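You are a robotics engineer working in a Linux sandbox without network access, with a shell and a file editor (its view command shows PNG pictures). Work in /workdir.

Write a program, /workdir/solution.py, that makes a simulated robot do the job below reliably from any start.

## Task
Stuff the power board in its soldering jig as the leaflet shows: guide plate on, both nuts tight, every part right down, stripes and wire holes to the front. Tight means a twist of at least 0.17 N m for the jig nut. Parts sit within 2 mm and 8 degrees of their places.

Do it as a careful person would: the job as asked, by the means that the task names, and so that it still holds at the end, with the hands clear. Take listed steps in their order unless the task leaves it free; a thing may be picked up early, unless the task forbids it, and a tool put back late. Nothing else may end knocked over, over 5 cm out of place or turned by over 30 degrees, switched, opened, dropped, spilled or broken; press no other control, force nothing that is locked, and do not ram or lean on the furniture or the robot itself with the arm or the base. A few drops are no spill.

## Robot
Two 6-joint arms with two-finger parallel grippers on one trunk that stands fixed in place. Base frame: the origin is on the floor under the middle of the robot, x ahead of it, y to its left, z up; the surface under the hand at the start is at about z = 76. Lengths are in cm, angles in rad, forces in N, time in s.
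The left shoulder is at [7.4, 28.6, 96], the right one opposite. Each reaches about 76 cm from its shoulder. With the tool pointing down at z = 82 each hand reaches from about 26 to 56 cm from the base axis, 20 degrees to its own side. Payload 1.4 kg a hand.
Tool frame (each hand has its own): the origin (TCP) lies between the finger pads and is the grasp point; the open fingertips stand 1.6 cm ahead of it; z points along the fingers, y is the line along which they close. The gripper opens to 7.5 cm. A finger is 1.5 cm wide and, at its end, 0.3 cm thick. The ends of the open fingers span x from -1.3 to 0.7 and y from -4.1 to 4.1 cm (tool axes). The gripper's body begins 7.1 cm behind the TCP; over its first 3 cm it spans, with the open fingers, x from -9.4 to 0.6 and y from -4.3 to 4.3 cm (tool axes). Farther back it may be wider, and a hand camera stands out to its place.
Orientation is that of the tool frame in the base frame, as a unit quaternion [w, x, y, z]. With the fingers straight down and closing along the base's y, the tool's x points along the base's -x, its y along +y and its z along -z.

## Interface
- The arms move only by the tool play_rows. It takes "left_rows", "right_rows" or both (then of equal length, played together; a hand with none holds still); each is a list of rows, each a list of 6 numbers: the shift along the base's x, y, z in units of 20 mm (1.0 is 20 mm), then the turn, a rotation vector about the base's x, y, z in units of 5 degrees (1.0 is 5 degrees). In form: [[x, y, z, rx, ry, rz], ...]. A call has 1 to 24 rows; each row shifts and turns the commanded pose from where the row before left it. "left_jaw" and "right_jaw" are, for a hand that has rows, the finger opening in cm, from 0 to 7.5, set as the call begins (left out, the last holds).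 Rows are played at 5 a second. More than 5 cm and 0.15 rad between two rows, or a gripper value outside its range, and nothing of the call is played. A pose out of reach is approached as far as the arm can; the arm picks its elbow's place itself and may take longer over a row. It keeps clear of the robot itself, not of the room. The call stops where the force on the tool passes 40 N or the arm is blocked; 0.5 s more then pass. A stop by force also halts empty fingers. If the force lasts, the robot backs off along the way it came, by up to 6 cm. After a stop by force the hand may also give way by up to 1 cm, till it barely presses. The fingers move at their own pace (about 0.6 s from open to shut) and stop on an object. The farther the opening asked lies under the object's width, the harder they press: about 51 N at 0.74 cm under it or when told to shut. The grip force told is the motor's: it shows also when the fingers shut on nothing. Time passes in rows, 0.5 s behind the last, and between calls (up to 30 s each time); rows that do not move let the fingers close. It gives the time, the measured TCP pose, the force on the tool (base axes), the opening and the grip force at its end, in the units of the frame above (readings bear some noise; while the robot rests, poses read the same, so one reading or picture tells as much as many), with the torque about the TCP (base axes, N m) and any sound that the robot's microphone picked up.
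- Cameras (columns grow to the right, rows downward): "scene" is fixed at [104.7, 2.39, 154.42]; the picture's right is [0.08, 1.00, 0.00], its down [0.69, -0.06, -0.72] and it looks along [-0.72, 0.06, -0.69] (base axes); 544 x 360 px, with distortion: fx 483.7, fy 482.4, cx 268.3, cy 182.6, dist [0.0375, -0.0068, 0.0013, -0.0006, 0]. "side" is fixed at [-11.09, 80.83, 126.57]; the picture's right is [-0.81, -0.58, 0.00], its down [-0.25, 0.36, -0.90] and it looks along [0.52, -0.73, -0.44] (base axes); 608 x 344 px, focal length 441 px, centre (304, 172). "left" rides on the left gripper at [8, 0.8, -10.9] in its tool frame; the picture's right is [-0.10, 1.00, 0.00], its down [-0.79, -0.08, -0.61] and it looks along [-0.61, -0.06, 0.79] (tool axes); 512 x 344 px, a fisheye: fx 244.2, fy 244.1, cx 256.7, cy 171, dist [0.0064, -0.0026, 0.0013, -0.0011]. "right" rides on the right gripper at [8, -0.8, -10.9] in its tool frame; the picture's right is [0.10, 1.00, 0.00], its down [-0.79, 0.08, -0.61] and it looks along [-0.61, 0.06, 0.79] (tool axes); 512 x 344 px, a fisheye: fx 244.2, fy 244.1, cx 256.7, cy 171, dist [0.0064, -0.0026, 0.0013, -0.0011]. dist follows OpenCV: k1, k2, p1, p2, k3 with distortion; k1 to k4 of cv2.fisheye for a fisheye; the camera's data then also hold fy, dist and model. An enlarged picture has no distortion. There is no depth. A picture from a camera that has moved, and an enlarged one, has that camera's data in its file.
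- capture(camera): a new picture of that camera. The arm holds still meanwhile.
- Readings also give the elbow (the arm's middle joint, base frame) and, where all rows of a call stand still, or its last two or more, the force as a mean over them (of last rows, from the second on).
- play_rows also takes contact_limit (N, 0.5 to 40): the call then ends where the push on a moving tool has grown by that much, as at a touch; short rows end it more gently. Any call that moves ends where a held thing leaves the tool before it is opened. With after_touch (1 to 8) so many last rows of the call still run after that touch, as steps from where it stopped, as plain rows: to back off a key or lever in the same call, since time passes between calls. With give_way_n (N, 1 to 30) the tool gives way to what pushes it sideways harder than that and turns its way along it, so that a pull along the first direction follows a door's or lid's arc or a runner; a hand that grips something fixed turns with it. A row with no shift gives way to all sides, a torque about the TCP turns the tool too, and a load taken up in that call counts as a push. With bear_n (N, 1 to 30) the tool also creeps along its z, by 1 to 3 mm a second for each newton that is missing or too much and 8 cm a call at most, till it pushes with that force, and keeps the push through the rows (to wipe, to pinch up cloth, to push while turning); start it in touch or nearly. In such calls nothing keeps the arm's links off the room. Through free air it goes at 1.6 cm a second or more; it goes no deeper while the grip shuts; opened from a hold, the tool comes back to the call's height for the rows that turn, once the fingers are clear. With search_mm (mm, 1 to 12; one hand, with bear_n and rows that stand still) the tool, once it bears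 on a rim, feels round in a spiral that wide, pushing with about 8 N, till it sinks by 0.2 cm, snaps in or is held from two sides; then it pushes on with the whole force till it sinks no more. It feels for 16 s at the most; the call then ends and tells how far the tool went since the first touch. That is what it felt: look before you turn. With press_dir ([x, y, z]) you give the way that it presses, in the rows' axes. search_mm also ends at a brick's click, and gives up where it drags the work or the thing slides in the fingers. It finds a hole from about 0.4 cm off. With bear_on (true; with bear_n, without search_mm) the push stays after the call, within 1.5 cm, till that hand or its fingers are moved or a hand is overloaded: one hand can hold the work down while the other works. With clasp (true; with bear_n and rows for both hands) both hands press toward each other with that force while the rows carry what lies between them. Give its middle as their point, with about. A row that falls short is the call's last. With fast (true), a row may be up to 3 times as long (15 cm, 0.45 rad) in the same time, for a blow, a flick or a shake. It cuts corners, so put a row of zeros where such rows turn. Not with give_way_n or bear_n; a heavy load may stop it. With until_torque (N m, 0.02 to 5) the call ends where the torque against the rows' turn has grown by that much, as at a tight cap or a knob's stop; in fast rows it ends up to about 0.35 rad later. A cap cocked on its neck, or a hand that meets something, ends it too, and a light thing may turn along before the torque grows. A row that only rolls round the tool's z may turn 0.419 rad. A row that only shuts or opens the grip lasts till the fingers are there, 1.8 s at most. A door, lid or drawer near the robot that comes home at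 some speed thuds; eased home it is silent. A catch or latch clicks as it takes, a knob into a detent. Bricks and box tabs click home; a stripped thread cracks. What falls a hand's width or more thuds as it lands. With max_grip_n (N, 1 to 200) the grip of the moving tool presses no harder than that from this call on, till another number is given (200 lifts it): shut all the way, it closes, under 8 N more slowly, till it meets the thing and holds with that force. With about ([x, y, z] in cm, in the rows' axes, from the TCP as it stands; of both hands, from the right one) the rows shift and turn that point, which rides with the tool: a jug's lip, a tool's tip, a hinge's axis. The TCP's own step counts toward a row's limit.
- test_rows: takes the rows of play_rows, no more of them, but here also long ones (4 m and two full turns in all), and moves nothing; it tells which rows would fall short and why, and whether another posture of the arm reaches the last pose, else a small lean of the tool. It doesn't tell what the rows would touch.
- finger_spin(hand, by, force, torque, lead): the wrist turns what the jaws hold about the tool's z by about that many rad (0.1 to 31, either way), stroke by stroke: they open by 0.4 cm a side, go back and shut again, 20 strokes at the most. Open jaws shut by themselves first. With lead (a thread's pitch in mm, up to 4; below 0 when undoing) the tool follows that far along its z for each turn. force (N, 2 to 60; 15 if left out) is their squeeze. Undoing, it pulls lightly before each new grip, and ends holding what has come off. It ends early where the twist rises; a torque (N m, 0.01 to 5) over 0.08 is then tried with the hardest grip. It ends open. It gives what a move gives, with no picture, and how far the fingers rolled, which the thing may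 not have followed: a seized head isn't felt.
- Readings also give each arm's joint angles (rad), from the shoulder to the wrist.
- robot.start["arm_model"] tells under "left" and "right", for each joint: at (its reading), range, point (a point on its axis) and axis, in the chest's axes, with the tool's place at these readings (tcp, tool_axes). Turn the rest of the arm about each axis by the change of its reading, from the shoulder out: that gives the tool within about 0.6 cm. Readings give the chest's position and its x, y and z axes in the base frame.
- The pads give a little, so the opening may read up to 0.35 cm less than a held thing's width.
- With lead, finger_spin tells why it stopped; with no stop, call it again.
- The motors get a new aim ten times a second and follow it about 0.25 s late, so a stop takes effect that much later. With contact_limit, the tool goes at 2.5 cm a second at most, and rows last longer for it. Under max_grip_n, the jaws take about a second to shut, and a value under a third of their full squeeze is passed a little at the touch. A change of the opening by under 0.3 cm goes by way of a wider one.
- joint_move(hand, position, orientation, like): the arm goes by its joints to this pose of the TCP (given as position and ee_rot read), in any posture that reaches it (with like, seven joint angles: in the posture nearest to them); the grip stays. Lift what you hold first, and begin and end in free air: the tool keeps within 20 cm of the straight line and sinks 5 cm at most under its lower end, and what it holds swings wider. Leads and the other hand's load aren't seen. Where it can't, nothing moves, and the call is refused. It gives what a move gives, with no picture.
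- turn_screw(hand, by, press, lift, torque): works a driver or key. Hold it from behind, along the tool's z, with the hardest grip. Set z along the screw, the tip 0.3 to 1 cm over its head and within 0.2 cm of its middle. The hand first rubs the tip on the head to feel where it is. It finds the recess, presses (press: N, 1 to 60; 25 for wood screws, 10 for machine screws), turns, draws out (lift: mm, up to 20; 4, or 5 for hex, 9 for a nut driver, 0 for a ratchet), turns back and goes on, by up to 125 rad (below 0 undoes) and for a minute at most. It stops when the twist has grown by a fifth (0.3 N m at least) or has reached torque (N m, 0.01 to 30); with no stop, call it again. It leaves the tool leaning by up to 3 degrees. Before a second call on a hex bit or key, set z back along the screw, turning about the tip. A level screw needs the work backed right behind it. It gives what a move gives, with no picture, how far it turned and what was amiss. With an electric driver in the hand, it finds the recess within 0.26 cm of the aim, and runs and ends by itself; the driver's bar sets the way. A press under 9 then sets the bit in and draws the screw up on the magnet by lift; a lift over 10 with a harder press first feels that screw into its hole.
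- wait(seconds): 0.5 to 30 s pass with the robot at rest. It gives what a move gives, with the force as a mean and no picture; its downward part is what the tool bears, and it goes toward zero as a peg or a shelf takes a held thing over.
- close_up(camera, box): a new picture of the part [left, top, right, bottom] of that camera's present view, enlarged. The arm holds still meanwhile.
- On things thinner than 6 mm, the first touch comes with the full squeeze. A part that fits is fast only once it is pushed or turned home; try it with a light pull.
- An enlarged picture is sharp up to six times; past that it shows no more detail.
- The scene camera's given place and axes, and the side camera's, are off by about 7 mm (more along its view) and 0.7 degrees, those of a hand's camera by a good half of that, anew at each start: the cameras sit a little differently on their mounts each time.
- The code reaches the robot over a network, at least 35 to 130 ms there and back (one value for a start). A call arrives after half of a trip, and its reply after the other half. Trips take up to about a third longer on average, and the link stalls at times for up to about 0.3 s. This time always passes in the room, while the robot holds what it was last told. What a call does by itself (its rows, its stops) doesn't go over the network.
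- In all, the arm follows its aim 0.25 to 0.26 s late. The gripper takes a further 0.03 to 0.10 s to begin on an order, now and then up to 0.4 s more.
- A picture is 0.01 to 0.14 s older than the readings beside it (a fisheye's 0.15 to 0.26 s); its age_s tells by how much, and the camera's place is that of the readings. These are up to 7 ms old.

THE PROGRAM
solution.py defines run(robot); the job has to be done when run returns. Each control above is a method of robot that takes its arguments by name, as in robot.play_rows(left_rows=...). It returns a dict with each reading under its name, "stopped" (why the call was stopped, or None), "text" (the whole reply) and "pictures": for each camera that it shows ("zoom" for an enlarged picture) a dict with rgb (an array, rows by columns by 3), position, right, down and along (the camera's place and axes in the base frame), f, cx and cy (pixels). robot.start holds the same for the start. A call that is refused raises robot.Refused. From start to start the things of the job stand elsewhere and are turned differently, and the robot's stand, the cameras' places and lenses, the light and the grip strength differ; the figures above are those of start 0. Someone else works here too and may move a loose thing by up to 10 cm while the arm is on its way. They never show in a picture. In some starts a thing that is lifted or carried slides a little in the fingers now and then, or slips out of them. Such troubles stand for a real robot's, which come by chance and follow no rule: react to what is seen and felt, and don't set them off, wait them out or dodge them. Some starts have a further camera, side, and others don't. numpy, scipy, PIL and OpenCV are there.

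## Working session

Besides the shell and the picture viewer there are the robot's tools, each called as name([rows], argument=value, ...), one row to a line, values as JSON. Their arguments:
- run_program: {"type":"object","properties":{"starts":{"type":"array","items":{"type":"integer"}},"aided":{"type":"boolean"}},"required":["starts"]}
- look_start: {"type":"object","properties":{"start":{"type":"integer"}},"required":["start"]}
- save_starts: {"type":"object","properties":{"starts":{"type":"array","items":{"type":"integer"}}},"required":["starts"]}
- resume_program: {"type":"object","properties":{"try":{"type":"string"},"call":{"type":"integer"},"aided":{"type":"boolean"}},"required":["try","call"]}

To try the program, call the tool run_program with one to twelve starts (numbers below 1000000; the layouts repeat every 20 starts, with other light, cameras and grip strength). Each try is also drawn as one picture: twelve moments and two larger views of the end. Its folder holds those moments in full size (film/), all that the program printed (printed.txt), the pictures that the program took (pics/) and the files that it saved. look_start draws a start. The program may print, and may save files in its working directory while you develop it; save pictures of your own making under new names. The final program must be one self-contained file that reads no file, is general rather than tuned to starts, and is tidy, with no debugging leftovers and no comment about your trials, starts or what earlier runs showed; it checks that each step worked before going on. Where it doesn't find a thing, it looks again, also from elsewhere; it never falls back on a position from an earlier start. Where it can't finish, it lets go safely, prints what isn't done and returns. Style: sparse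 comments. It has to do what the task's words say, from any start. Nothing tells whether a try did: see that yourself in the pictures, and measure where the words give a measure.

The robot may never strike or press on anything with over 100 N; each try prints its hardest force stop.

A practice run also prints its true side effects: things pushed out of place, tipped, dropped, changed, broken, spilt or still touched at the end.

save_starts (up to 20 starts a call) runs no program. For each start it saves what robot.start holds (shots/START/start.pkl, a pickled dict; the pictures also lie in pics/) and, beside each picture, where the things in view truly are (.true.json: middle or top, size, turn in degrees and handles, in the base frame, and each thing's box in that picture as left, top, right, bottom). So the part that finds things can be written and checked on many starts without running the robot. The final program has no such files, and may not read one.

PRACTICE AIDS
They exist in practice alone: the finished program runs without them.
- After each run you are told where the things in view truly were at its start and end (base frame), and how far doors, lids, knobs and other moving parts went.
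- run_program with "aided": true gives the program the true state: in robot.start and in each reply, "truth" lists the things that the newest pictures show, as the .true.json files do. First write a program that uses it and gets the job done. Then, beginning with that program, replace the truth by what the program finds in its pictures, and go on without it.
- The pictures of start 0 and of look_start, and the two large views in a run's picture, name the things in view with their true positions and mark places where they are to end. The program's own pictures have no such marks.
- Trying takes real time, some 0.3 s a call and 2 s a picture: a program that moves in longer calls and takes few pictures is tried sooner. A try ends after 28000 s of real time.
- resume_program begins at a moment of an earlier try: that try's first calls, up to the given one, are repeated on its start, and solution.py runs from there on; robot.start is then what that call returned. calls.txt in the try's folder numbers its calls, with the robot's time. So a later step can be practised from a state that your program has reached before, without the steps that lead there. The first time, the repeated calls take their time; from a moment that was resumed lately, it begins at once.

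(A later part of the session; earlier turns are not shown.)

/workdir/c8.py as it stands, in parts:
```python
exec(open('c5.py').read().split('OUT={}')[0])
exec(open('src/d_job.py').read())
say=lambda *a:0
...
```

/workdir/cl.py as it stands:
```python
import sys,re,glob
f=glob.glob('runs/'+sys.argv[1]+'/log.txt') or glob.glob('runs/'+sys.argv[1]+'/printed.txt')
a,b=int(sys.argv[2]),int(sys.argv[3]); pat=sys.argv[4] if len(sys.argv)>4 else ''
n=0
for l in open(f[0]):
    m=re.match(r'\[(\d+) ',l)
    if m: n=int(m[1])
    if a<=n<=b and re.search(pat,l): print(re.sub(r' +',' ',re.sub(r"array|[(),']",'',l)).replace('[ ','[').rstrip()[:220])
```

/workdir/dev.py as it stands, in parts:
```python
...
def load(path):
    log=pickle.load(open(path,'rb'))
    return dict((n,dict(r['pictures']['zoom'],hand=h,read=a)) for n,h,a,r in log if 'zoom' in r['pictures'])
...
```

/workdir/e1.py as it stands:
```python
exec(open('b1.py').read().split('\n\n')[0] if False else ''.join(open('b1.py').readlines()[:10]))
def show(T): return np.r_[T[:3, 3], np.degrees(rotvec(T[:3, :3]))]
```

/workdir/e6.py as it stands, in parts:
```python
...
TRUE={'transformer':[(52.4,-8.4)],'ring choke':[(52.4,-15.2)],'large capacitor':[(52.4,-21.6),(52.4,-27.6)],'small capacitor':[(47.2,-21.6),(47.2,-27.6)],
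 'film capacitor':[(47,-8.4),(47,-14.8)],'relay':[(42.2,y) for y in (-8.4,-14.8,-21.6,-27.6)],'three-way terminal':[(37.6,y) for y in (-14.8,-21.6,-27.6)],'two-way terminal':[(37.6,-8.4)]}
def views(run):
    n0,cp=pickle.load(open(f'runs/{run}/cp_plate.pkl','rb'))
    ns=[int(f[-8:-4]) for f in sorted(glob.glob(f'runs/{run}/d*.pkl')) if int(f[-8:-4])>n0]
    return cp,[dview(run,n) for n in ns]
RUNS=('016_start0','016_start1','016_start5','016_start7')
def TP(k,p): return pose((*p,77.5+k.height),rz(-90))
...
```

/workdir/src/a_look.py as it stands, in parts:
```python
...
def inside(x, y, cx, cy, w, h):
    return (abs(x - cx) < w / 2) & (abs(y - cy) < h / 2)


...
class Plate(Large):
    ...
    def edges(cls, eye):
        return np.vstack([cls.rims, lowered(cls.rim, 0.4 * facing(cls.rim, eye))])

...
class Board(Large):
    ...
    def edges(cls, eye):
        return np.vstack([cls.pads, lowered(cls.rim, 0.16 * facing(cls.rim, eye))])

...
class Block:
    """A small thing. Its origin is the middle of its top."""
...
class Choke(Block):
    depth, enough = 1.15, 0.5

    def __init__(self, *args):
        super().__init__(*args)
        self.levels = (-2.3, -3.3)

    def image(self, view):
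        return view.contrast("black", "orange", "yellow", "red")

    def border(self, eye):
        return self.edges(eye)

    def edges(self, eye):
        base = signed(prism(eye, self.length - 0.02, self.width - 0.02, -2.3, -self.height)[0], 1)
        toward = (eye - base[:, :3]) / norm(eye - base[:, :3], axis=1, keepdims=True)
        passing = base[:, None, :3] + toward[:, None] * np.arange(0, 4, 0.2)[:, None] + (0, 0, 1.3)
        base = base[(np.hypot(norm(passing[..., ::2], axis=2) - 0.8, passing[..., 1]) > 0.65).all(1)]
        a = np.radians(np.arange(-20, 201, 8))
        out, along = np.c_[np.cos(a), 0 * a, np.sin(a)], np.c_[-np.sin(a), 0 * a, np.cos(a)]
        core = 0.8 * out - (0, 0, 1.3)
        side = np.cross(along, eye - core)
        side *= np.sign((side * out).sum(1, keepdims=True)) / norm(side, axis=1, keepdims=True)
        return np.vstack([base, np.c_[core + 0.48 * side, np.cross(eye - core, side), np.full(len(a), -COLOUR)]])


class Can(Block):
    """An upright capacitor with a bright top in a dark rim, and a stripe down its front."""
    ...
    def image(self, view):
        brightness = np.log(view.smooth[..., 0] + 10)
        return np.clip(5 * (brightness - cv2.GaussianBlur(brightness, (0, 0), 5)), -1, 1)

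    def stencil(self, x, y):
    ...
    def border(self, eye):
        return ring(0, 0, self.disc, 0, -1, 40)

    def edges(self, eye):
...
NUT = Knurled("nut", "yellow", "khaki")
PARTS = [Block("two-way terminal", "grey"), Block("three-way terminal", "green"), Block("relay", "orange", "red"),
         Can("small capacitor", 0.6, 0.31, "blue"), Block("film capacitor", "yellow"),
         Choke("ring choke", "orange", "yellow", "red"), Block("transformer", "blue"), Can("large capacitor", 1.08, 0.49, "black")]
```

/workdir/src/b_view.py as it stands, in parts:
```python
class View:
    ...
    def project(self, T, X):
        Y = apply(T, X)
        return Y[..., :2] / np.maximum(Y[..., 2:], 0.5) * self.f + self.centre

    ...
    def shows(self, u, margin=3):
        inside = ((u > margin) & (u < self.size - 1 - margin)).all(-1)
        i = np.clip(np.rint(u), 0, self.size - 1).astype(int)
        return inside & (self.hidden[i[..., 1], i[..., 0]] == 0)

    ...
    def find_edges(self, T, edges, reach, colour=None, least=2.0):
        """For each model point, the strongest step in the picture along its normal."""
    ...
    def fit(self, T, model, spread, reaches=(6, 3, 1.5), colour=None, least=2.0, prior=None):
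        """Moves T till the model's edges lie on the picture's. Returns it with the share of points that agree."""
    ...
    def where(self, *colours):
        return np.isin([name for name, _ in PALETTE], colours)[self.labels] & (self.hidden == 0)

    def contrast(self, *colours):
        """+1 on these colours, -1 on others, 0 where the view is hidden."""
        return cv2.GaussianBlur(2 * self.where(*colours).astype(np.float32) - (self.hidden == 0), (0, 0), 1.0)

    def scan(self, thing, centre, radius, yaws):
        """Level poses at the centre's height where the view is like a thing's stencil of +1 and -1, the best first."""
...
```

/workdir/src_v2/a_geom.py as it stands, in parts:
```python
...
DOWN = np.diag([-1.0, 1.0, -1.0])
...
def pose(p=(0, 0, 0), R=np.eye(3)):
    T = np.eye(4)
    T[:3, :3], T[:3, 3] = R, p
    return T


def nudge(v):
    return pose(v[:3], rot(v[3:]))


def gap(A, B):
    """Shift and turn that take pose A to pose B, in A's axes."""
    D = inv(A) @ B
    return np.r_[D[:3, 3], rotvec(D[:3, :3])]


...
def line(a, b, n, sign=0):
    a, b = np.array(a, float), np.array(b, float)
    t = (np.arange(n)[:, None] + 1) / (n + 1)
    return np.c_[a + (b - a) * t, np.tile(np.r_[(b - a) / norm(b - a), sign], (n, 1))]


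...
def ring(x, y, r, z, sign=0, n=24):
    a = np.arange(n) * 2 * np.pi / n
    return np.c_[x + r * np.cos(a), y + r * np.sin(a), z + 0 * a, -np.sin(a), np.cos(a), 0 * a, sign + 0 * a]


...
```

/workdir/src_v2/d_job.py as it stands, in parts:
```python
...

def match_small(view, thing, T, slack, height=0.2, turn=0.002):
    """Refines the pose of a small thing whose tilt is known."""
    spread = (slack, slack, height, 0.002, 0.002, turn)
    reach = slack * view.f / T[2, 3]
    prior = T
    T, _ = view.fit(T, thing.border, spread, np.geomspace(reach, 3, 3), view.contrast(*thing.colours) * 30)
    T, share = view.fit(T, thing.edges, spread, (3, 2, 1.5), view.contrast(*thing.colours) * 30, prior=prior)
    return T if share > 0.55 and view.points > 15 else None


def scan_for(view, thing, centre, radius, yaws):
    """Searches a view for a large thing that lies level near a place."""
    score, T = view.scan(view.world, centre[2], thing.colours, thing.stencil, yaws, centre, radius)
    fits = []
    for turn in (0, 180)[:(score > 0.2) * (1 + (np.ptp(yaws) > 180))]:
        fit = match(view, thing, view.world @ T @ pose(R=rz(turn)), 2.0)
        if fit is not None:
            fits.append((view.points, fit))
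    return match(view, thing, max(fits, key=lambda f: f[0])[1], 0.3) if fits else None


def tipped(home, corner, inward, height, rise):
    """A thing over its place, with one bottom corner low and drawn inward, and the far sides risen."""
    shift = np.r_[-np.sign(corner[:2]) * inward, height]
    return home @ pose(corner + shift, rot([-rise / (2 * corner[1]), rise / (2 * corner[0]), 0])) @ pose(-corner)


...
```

```bash
cd /workdir && python - <<'E'
s=open('src/a_look.py').read()
s=s.replace('''        self.levels = (-2.3, -3.3)

    def image(self, view):
        return view.contrast("black", "orange", "yellow", "red")
''','''        self.levels = (-0.7, -1.6)

    def stencil(self, x, y):
        return 2.0 * inside(x, y, 0, 0, 2.2, 1.0) - inside(x, y, 0, 0, 3.2, 2.0)
''')
s=s.replace('Block("three-way terminal", "green")','Block("three-way terminal", "green", "bench")')
s=s.replace('''        return np.clip(5 * (brightness - cv2.GaussianBlur(brightness, (0, 0), 5)), -1, 1)
''','''        bright = np.clip(5 * (brightness - cv2.GaussianBlur(brightness, (0, 0), 5)), -1, 1)
        return np.where(view.where("grey", "blue", "black"), bright, 0)
''')
open('src/a_look.py','w').write(s)
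s=open('src/d_job.py').read()
i=s.index('def match_small('); j=s.index('def scan_for(')
s=s[:i]+'''def match_small(view, thing, T, slack, height=0.1, tilt=0.002):
    """Refines the pose of a small thing that is within about slack cm of T. Gives None if it isn't there."""
    spread = (slack, slack, height, tilt, tilt, 0.15 if thing.period else 0.002)
    prior, colour, pixels = T, view.contrast(*thing.colours) * 30, view.f / T[2, 3]
    T, _ = view.fit(T, thing.border, spread, np.geomspace(max(slack * pixels, 3), 3, 3), colour)
    T, view.share = view.fit(T, thing.edges, spread, (max(0.2 * pixels, 3), 3, 2, 1.5), colour, 3, prior)
    return T if view.share > 0.3 and view.points > 20 else None


'''+s[j:]
s=s.replace('''    score, T = view.scan(view.world, centre[2], thing.colours, thing.stencil, yaws, centre, radius)
    fits = []
    for turn in (0, 180)[:(score > 0.2) * (1 + (np.ptp(yaws) > 180))]:
''','''    fits = []
    for T, turn in itertools.product(view.scan(thing, centre, radius, yaws)[:1], (0, 180)[:1 + (np.ptp(yaws) > 180)]):
''')
open('src/d_job.py','w').write(s)
E
cat > e8.py <<'E'
exec(open('e6.py').read())
R=pickle.load(open('reg.pkl','rb'))
from collections import defaultdict
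G=defaultdict(list);B=defaultdict(list)
for run in RUNS:
    cp,V=views(run)
    for vi,v in enumerate(V):
        v.world,s,_=R[run,vi]
        if s<0.8: continue
        for k in PARTS:
            k.enough=0.2
            c=v.scan(k,np.array([45.7,-18,77.5+k.height]),20,[-90] if k.round_ else np.arange(-165,-14,15))
            for T,sc in list(zip(c,v.scores))[:8]:
                F=match_small(v,k,v.world@T,0.3); sh=v.share
                if F is None: F=v.world@T
                F=inv(v.world)@F
                e=min((gap(TP(k,p),F) for p in TRUE[k.name]),key=lambda g:norm(g[:2]))
                (G if norm(e[:2])<0.7 else B)[k.name].append((sc,sh,v.points,*(e*[1,1,1,57,57,57])[[0,1,2,5]],vi,int(run[-1])))
for k in PARTS:
    g=np.array(G[k.name]);b=np.array(B[k.name]).reshape(-1,9)
    print(k.name,len(g),'score pct',np.percentile(g[:,0],[10,25,50]).round(2),'share',np.percentile(g[:,1],[10,25,50]).round(2),'pts',np.percentile(g[:,2],[10,50]))
    ok=g[:,1]>0.7
    print('    err med',np.median(g[ok,3:7],0),'rms',g[ok,3:7].std(0),'max',np.abs(g[ok,3:7]).max(0))
    b=b[np.argsort(-(b[:,0]+b[:,1]))][:5]; print('    false',[tuple(r[[0,1,2,3,4,7,8]].round(2).tolist()) for r in b])
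E
python e8.py
```

```text
two-way terminal 37 score pct [0.63 0.68 0.77] share [0.86 0.89 0.94] pts [61.6 69. ]
    err med [-0.002 -0.007  0.016  0.446] rms [0.011 0.011 0.019 0.983] max [0.028 0.034 0.063 2.371]
    false [(0.55, 0.83, 34.0, 2.4, 18.37, 18.0, 7.0), (0.59, 0.71, 57.0, -3.88, 14.59, 7.0, 7.0), (0.52, 0.72, 58.0, 2.95, 18.48, 3.0, 5.0), (0.59, 0.65, 45.0, -3.85, 14.54, 7.0, 5.0), (0.57, 0.66, 47.0, 2.94, 18.51, 3.0, 1.0)]
three-way terminal 128 score pct [0.52 0.69 0.73] share [0.87 0.92 0.98] pts [60.7 84. ]
    err med [-0.001 -0.002  0.021  0.161] rms [0.014 0.021 0.038 0.365] max [0.053 0.089 0.13  1.393]
    false [(0.23, 0.86, 43.0, -2.48, 27.25, 23.0, 5.0), (0.21, 0.88, 14.0, -2.6, 15.0, 23.0, 5.0), (0.46, 0.55, 51.0, 2.02, 19.66, 7.0, 1.0), (0.43, 0.59, 54.0, 2.14, 21.61, 7.0, 1.0), (0.52, 0.48, 24.0, -0.72, -5.35, 9.0, 0.0)]
relay 228 score pct [0.38 0.69 0.77] share [0.9  0.96 0.98] pts [41. 82.]
    err med [0.004 0.003 0.003 0.158] rms [0.018 0.037 0.039 0.781] max [0.1   0.392 0.149 8.254]
    false [(0.67, 0.53, 47.0, 0.57, 0.41, 21.0, 1.0), (0.28, 0.8, 16.0, 1.9, 5.7, 9.0, 7.0), (0.28, 0.67, 10.0, 2.3, 1.6, 7.0, 5.0), (0.26, 0.68, 27.0, -1.72, 7.77, 2.0, 0.0), (0.26, 0.67, 29.0, -2.47, 6.74, 3.0, 5.0)]
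small capacitor 110 score pct [0.38 0.5  0.61] share [0.78 0.86 0.89] pts [63.9 80. ]
    err med [-0.006  0.007 -0.011 -0.042] rms [0.018 0.053 0.041 0.99 ] max [0.058 0.195 0.126 3.543]
    false [(0.4, 0.7, 62.0, -10.49, 6.39, 5.0, 7.0), (0.41, 0.66, 59.0, -15.97, 6.57, 5.0, 7.0), (0.41, 0.63, 41.0, -10.5, 7.3, 5.0, 5.0), (0.36, 0.67, 61.0, -15.97, 6.62, 5.0, 5.0), (0.41, 0.63, 57.0, -16.5, 5.43, 7.0, 0.0)]
film capacitor 134 score pct [0.33 0.69 0.8 ] share [0.93 0.97 1.  ] pts [42. 85.]
    err med [ 0.003 -0.009  0.007  0.1  ] rms [0.034 0.08  0.034 5.533] max [ 0.3    0.6    0.129 44.768]
    false [(0.24, 0.95, 18.0, -3.9, 4.3, 3.0, 7.0), (0.28, 0.8, 20.0, 11.4, -2.4, 7.0, 7.0), (0.24, 0.8, 20.0, 2.4, 18.7, 19.0, 0.0), (0.23, 0.81, 26.0, -0.72, -0.7, 20.0, 1.0), (0.22, 0.82, 27.0, -0.71, -0.71, 20.0, 0.0)]
ring choke 59 score pct [0.39 0.47 0.54] share [0.43 0.75 0.81] pts [28. 61.]
    err med [-0.005  0.066 -0.079 -0.171] rms [0.061 0.053 0.067 2.234] max [ 0.162  0.191  0.205 12.293]
    false [(0.7, 0.72, 58.0, 6.03, -10.13, 3.0, 1.0), (0.48, 0.93, 41.0, 0.12, -5.58, 1.0, 5.0), (0.63, 0.76, 62.0, 11.87, -10.16, 3.0, 5.0), (0.59, 0.77, 60.0, -6.93, -5.92, 0.0, 7.0), (0.63, 0.71, 53.0, -6.78, -10.15, 3.0, 7.0)]
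transformer 62 score pct [0.31 0.63 0.74] share [0.91 0.98 0.99] pts [ 74.3 142. ]
    err med [-0.005  0.017 -0.016  0.076] rms [ 0.05   0.062  0.066 11.22 ] max [ 0.314  0.356  0.399 89.104]
    false [(0.34, 0.61, 36.0, 0.4, 6.18, 5.0, 7.0), (0.23, 0.7, 56.0, -5.59, 10.29, 19.0, 7.0), (0.24, 0.67, 48.0, 14.72, -4.6, 1.0, 7.0), (0.25, 0.65, 30.0, 2.65, -4.69, 0.0, 0.0), (0.34, 0.56, 25.0, 0.22, 6.1, 5.0, 7.0)]
large capacitor 88 score pct [0.31 0.43 0.51] share [0.74 0.83 0.88] pts [45.7 77. ]
    err med [ 0.011  0.082 -0.09   0.201] rms [0.044 0.06  0.056 0.918] max [0.133 0.255 0.226 2.297]
    false [(0.25, 0.58, 22.0, -10.12, 0.31, 5.0, 5.0), (0.26, 0.57, 25.0, -10.15, 0.17, 5.0, 1.0), (0.39, 0.43, 39.0, -16.22, 0.29, 5.0, 1.0), (0.26, 0.55, 50.0, -15.82, -1.11, 7.0, 0.0), (0.25, 0.52, 47.0, 2.2, 0.4, 2.0, 5.0)]
```

```bash
cd /workdir && cat > e10.py <<'E'
exec(open('e6.py').read())
R=pickle.load(open('reg.pkl','rb'))
VV=[]
for run in RUNS:
    cp,V=views(run)
    for vi,v in enumerate(V):
        v.world,s,n=R[run,vi]
        if s>0.88 and n>330 and vi>4: VV.append(v)
K={k.name:k for k in PARTS}
def resid(k,fn,label,col=None):
    out=[]
    for v in VV:
        for p in TRUE[k.name]:
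            T=v.world@TP(k,p); u=v.project(T,[(0,0,0)])[0]
            if not v.shows(u,40) or v.f/T[2,3]<20: continue
            e=fn(inv(T)[:3,3])
            if len(e)==0: continue
            f,n,seen,good=v.find_edges(T,e,3,v.contrast(*k.colours)*30,3)
            out+=list((((f-v.project(T,e[:,:3]))*n).sum(1)*T[2,3]/v.f)[good])
    print(k.name,label,len(out),np.percentile(out,[25,50,75]).round(3))
for n in ('small capacitor','large capacitor'):
    k=K[n]; r=k.length/2
    for lab,sl in (('back',slice(6,15)),('front',slice(26,35)),('right',slice(0,4)),('left',slice(17,24))):
        resid(k,lambda e:ring(0,0,k.disc,0,-1,40)[sl],'disc '+lab)
        if lab!='front': resid(k,lambda e:ring(0,0,r-0.02,-0.05,1,40)[sl],'rim '+lab)
    for lab,sl in (('sl',slice(-30,-18)),('sr',slice(-18,-6)),('sb',slice(-6,None))):
        resid(k,lambda e:k.edges(e)[sl] if e[1]<-abs(e[0])/2 else np.zeros((0,7)),lab)
k=K['ring choke']
resid(k,lambda e:line((-1.39,-0.79,-3.3),(1.39,-0.79,-3.3),12,1),'foot')
resid(k,lambda e:line((-1.39,-0.79,-2.3),(1.39,-0.79,-2.3),12,0),'basetop')
resid(k,lambda e:line((1.39,-0.79,-2.3),(1.39,0,-2.3),6,1) if e[0]<0 else line((1.39,-0.79,-3.3),(1.39,0,-3.3),6,1),'right')
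resid(k,lambda e:line((-1.39,0,-2.3),(-1.39,-0.79,-2.3),6,1) if e[0]>0 else line((-1.39,0,-3.3),(-1.39,-0.79,-3.3),6,1),'left')
for lab,sl in (('t right',slice(-28,-21)),('t top',slice(-18,-10)),('t left',slice(-7,None))): resid(k,lambda e:k.edges(e)[sl],lab)
for n in ('two-way terminal','three-way terminal','relay','film capacitor','transformer'):
    k=K[n]; w,h,t=k.length/2-.02,k.width/2-.02,k.height-0.01
    resid(k,lambda e:line((-w,-h,-t),(w,-h,-t),12) if e[1]<-2 else np.zeros((0,7)),'foot')
    resid(k,lambda e:line((-w,-h,-.01),(w,-h,-.01),12),'fronttop')
    resid(k,lambda e:line((w,h,-.01),(-w,h,-.01),12),'backtop')
    resid(k,lambda e:line((w,-h,-.01),(w,h,-.01),8) if e[0]<0 else line((-w,h,-.01),(-w,-h,-.01),8),'far side')
E
python e10.py
```

```text
small capacitor disc back 261 [-0.005 -0.001  0.004]
small capacitor rim back 236 [-0.007 -0.001  0.009]
small capacitor disc front 261 [-0.007  0.102  0.142]
small capacitor disc right 116 [-0.011 -0.006 -0.002]
small capacitor rim right 114 [-0.006  0.003  0.013]
small capacitor disc left 203 [-0.012 -0.007 -0.003]
small capacitor rim left 203 [-0.008  0.015  0.044]
small capacitor sl 348 [-0.008 -0.003 -0.   ]
small capacitor sr 348 [-0.011 -0.005  0.   ]
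small capacitor sb 160 [-0.038 -0.021  0.001]
large capacitor disc back 54 [-0.036 -0.031 -0.01 ]
large capacitor rim back 54 [-0.002  0.003  0.006]
large capacitor disc front 54 [-0.029 -0.012  0.092]
large capacitor disc right 24 [-0.035 -0.033 -0.029]
large capacitor rim right 23 [-0.02  -0.015 -0.007]
large capacitor disc left 42 [-0.035 -0.032 -0.029]
large capacitor rim left 42 [-0.022 -0.006  0.051]
large capacitor sl 72 [-0.018 -0.016 -0.013]
large capacitor sr 72 [-0.014 -0.012 -0.007]
large capacitor sb 36 [-0.025 -0.013 -0.002]
ring choke foot 72 [-0.023 -0.02  -0.019]
ring choke basetop 72 [-0.034 -0.024 -0.012]
ring choke right 36 [0.013 0.022 0.031]
ring choke left 36 [-0.001  0.001  0.003]
ring choke t right 42 [0.003 0.018 0.069]
ring choke t top 48 [-0.123 -0.113 -0.105]
ring choke t left 42 [-0.027  0.016  0.032]
two-way terminal foot 12 [-0.005 -0.003 -0.001]
two-way terminal fronttop 84 [-0.007  0.002  0.013]
two-way terminal backtop 84 [-0.009  0.004  0.012]
two-way terminal far side 56 [0.001 0.022 0.029]
three-way terminal foot 252 [-0.009 -0.005 -0.003]
three-way terminal fronttop 371 [0.005 0.015 0.023]
three-way terminal backtop 372 [-0.01   0.001  0.009]
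three-way terminal far side 246 [0.002 0.01  0.025]
relay foot 648 [-0.006  0.     0.007]
relay fronttop 660 [0.001 0.008 0.018]
relay backtop 640 [-0.004  0.002  0.011]
relay far side 440 [-0.005 -0.     0.007]
film capacitor foot 408 [-0.004 -0.     0.004]
film capacitor fronttop 408 [0.007 0.013 0.019]
film capacitor backtop 408 [-0.001  0.003  0.008]
film capacitor far side 267 [-0.004 -0.     0.004]
transformer foot 48 [-0.012 -0.006 -0.002]
transformer fronttop 48 [0.016 0.019 0.022]
transformer backtop 48 [-0.009 -0.003  0.046]
transformer far side 32 [-0.001  0.004  0.015]
```

```bash
cd /workdir && python - <<'E'
s=open('src/a_look.py').read()
s=s.replace('Can("small capacitor", 0.6, 0.31, "blue")','Can("small capacitor", 0.595, 0.305, "blue")').replace('Can("large capacitor", 1.08, 0.49, "black")','Can("large capacitor", 1.05, 0.48, "black")')
s=s.replace("return ring(0, 0, self.disc, 0, -1, 40)\n","disc = ring(0, 0, self.disc, 0, -1, 40)\n        return disc[(disc[:, 1] > 0) | (abs(disc[:, 0]) > self.stripe + 0.05)]\n")
s=s.replace("self.length - 0.02, self.width - 0.02, -2.3, -self.height)","self.length, self.width - 0.04, -2.33, 0.01 - self.height)")
s=s.replace("* np.arange(0, 4, 0.2)[:, None] + (0, 0, 1.3)","* np.arange(0, 4, 0.2)[:, None] + (0, 0, 1.41)").replace("core = 0.8 * out - (0, 0, 1.3)","core = 0.8 * out - (0, 0, 1.41)").replace("core + 0.48 * side","core + 0.49 * side")
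s=s.replace("depth, enough = 1.15, 0.5","depth, enough = 1.3, 0.4")
open('src/a_look.py','w').write(s)
E
cat > e11.py <<'E'
exec(open('e6.py').read())
R=pickle.load(open('reg.pkl','rb'))
from collections import defaultdict
G=defaultdict(list)
for run in RUNS:
    cp,V=views(run)
    for vi,v in enumerate(V):
        W,s,n=R[run,vi]
        if s<0.88 or n<330 or vi<5: continue
        for k in PARTS:
            for p in TRUE[k.name]:
                T=W@TP(k,p)
                if T[2,3]>17.5 or not v.shows(v.project(T,k.solid),10).all(): continue
                for tilt in (0.002,0.05):
                    F=match_small(v,k,T@nudge([0.1,0.15,-0.1,0,0,0.03]),1.0 if 0 else 0.4,1.0,tilt)
                    if F is not None: G[k.name,tilt].append((*(gap(T,F)*[1,1,1,57,57,57]),v.share))
for k,g in G.items():
    g=np.array(g); print(k,len(g),'med',np.median(g,0).round(2),'sd',g.std(0).round(2))
E
python e11.py
```

```text
('two-way terminal', 0.002) 7 med [0.   0.   0.02 0.01 0.01 1.92 0.93] sd [0.02 0.01 0.06 0.02 0.02 1.21 0.04]
('two-way terminal', 0.05) 7 med [0.   0.   0.03 0.28 0.25 1.94 0.96] sd [0.01 0.02 0.1  1.51 0.38 0.65 0.04]
('three-way terminal', 0.002) 34 med [0.   0.   0.05 0.05 0.   0.16 0.99] sd [0.01 0.04 0.07 0.04 0.02 0.22 0.03]
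('three-way terminal', 0.05) 34 med [ 0.01 -0.01  0.06  0.63  0.1   0.19  0.99] sd [0.02 0.04 0.09 0.94 0.56 0.24 0.04]
('relay', 0.002) 50 med [ 0.   -0.01  0.03  0.01  0.01  0.06  1.  ] sd [0.22 0.18 0.56 0.05 0.02 0.25 0.09]
('relay', 0.05) 50 med [ 0.01 -0.    0.01  0.6   0.09  0.05  1.  ] sd [0.05 0.04 0.14 4.02 2.99 0.55 0.08]
('small capacitor', 0.002) 32 med [-0.02  0.04 -0.06  0.    0.   -0.22  0.99] sd [0.02 0.05 0.08 0.01 0.01 0.23 0.03]
('small capacitor', 0.05) 32 med [-0.01  0.04 -0.05  0.11  0.09 -0.21  0.98] sd [0.02 0.05 0.08 0.91 0.44 0.26 0.02]
('film capacitor', 0.002) 35 med [ 0.   -0.01  0.02  0.02  0.01  0.12  1.  ] sd [0.01 0.02 0.04 0.04 0.01 0.16 0.02]
('film capacitor', 0.05) 35 med [ 0.01 -0.02  0.04  0.17  0.17  0.23  0.99] sd [0.01 0.02 0.04 0.31 0.35 0.19 0.02]
('large capacitor', 0.002) 11 med [ 0.01  0.05 -0.04  0.01 -0.    0.37  0.96] sd [0.02 0.02 0.02 0.01 0.01 0.44 0.03]
('large capacitor', 0.05) 11 med [ 0.01  0.06 -0.07  0.54  0.03  0.26  0.96] sd [0.02 0.02 0.05 0.67 0.53 0.42 0.03]
('ring choke', 0.002) 7 med [ 0.08  0.14 -0.23  0.02  0.03  0.17  0.93] sd [0.05 0.04 0.07 0.01 0.02 0.11 0.07]
('ring choke', 0.05) 7 med [ 0.13  0.11 -0.21  0.28  1.09  0.81  0.97] sd [0.07 0.05 0.07 0.37 0.62 0.37 0.09]
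('transformer', 0.002) 4 med [ 0.   -0.02  0.02  0.13  0.   -0.11  1.  ] sd [0.   0.02 0.03 0.02 0.   0.07 0.02]
('transformer', 0.05) 4 med [ 0.   -0.03  0.02  0.53  0.03 -0.13  1.  ] sd [0.   0.02 0.03 0.14 0.06 0.07 0.01]
```

```bash
cd /workdir && python cl.py 019_start1 130 290 'back|turned|stop' | cut -c1-110 | head -50; cat > e12.py <<'E'
exec(open('e6.py').read())
cp,V=views(RUNS[0])
for v in V[:7]: print(show(v.d['tool']@pose(R=DOWN)),v.f,v.size)
E
python e12.py
```

```text
[134 193s] turned [-0.17 -0.22 -0.12 -0.24 -1. 1.07] [-0.12 -0.05 0.04] 2.27 0.1
[136 198s] back [0.18 0.3 0.41 0.36 -0.4 0.32]
[142 206s] turned [-0.45 -0.19 0.89 -0.61 0.12 1.33] [-0.09 -0.03 0.07] 2.25 0.1
[144 212s] back [-0.07 0.41 0.1 0.45 0.04 0.21]
[148 218s] turned [0.02 -0.17 -0.01 -0.54 -0.5 0.4 ] [-0.05 -0.03 0.06] 2.26 0.1
[150 223s] back [0.37 0.32 0.4 0.45 -0.73 1.1 ]
[155 231s] turned [0.72 -0.04 -0.55 0.04 -1.87 1.06] [-0.07 0.01 0.09] 2.23 0.1
[157 236s] back [-0.06 0.36 0.28 0.42 -0.1 0.21]
[163 245s] turned [0.07 -0.13 -0.01 -0.41 -0.22 0.83] [-0.12 -0.01 0.08] 2.25 0.1
[165 250s] back [0.12 0.33 0.4 0.43 -0.16 0.55]
[171 258s] turned [-0.03 -0.1 -0.45 -0.59 -2.75 0.88] [-0.12 -0.05 0.06] 2.24 0.1
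[173 263s] back [-0.39 0.67 -0.03 1.21 0.72 0.19]
[178 271s] turned [0.07 -0.05 0.07 -1.02 -1.01 1.06] [-0.11 -0.02 0.03] 2.23 0.2
[180 276s] back [-0. 0.65 0.01 1.02 0.05 -0.05]
[185 284s] turned [0.22 0.15 0.02 -1.7 -0.66 0.98] [-0.05 -0.06 0.05] 2.23 0.0
[187 289s] back [0.18 0.76 0.03 1.78 -0.43 0.46]
[192 296s] turned [0.29 -0.03 -0.1 -0.84 -0.67 1.39] [-0.07 -0.08 0.07] 2.22 0.0
[194 301s] back [0.12 0.39 0.08 0.9 -0.3 0. ]
[198 308s] turned [0.23 0.13 0.01 -0.65 -1.03 0.75] [-0.06 -0.04 0.05] 2.25 0.2
[200 314s] back [0.18 0.56 0.15 0.58 -0.02 0.83]
[206 322s] turned [-0.14 0.22 -0.05 -0.36 -0.86 0.98] [-0.08 0.0 0.03] 2.25 0.2
[208 327s] back [0.02 0.8 0.1 0.55 -0.01 0.72]
[214 336s] turned [0.52 -0.3 -0.11 -0.46 -1.24 1.36] [-0.02 -0.04 0.06] 2.25 0.0
[216 341s] back [0.33 0.19 -0.02 0.12 -0.38 0.22]
[221 349s] turned [-0.16 -0.41 -0.04 -0.99 -1.26 1.14] [-0.12 -0.09 0.07] 2.23 0.0
[223 354s] back [0.01 0.42 -0.07 0.66 0.38 0.21]
[227 360s] turned [-0.14 -0.29 0.05 -0.35 -1.27 1.18] [-0.1 -0.06 0.05] 2.24 0.0
[229 365s] back [-0.28 0.38 -0.11 0.28 0.29 0.28]
[235 374s] turned [0.29 -0.15 -0.04 -0.07 -0.53 1.5 ] [-0.02 -0.05 0.07] 2.23 0.1
[237 379s] back [0.37 0.25 -0.04 0.34 -0.42 0.15]
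[243 388s] turned [-0.94 -0.4 0.09 -0.95 -1.52 1.3 ] [-0.08 -0.02 0.05] 2.26 0.1
[245 393s] back [-0.41 0.63 -0.06 1.26 1.04 0.59]
[250 400s] turned [0.06 -0.24 0.07 -0.13 -0.89 0.52] [-0.09 -0.03 0.12] 2.22 0.1
[252 405s] back [0.02 0.39 -0. 0.17 -0.07 0.91]
[256 412s] turned [0.33 -0.13 -0.07 0.26 -1.13 1.04] [-0.1 -0.01 0.07] 2.24 0.1
[258 417s] back [0.22 0.25 -0.02 0.11 -0.27 0.68]
[262 424s] turned [0.16 -0.23 0.06 0.02 -1.19 1.14] [-0.09 -0.03 0.06] 2.22 0.0
[264 428s] back [0.12 0.3 -0.05 0.01 -0.01 0.12]
[268 435s] turned [0.12 -0.3 -0.01 0.14 -1.33 0.97] [-0.06 -0.06 0.09] 2.23 0.0
[270 440s] back [-0.05 0.23 0.04 0.09 0.18 0.46]
[273 445s] turned [0.28 -0.27 0.03 -0.15 -0.95 1.36] [-0.06 -0.04 0.1] 2.24 0.0
[275 450s] back [0.18 0.18 -0.12 -0.12 -0.16 0.41]
[278 456s] turned [0.05 -0.39 -0. -0.18 -1.44 1.54] [-0.09 -0.04 0.06] 2.23 0.0
[280 461s] back [-0.06 0.3 -0.15 0.19 0.26 -0.11]
[285 468s] turned [0.03 0.12 -0.06 0.24 -0.07 0.16] [-0.13 -0.01 0.09] 2.32 0.1
[288 473s] turned [0.05 0.33 0.04 0.62 -0.37 0.31] [0.1 0.07 0.08] 2.2 0.1
[38.498 -2.181 93.758 -0.272  0.024 -1.185] 220.4 [512 512]
[ 37.808 -18.376  91.927   0.027   0.546  -0.498] 220.4 [512 512]
[ 44.345 -18.396  91.796  -0.361   0.536  -0.211] 220.4 [512 512]
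[44.103 -9.923 90.574  0.646 -0.848  0.209] 220.4 [512 512]
[ 44.325 -25.509  90.006   0.093  -0.344  -0.718] 220.4 [512 512]
[38.529 -8.345 85.833  0.479 -0.525  2.782] 319.5 [512 512]
[38.025 -8.829 82.61  -0.377  0.359  2.882] 518.8 [512 512]
```

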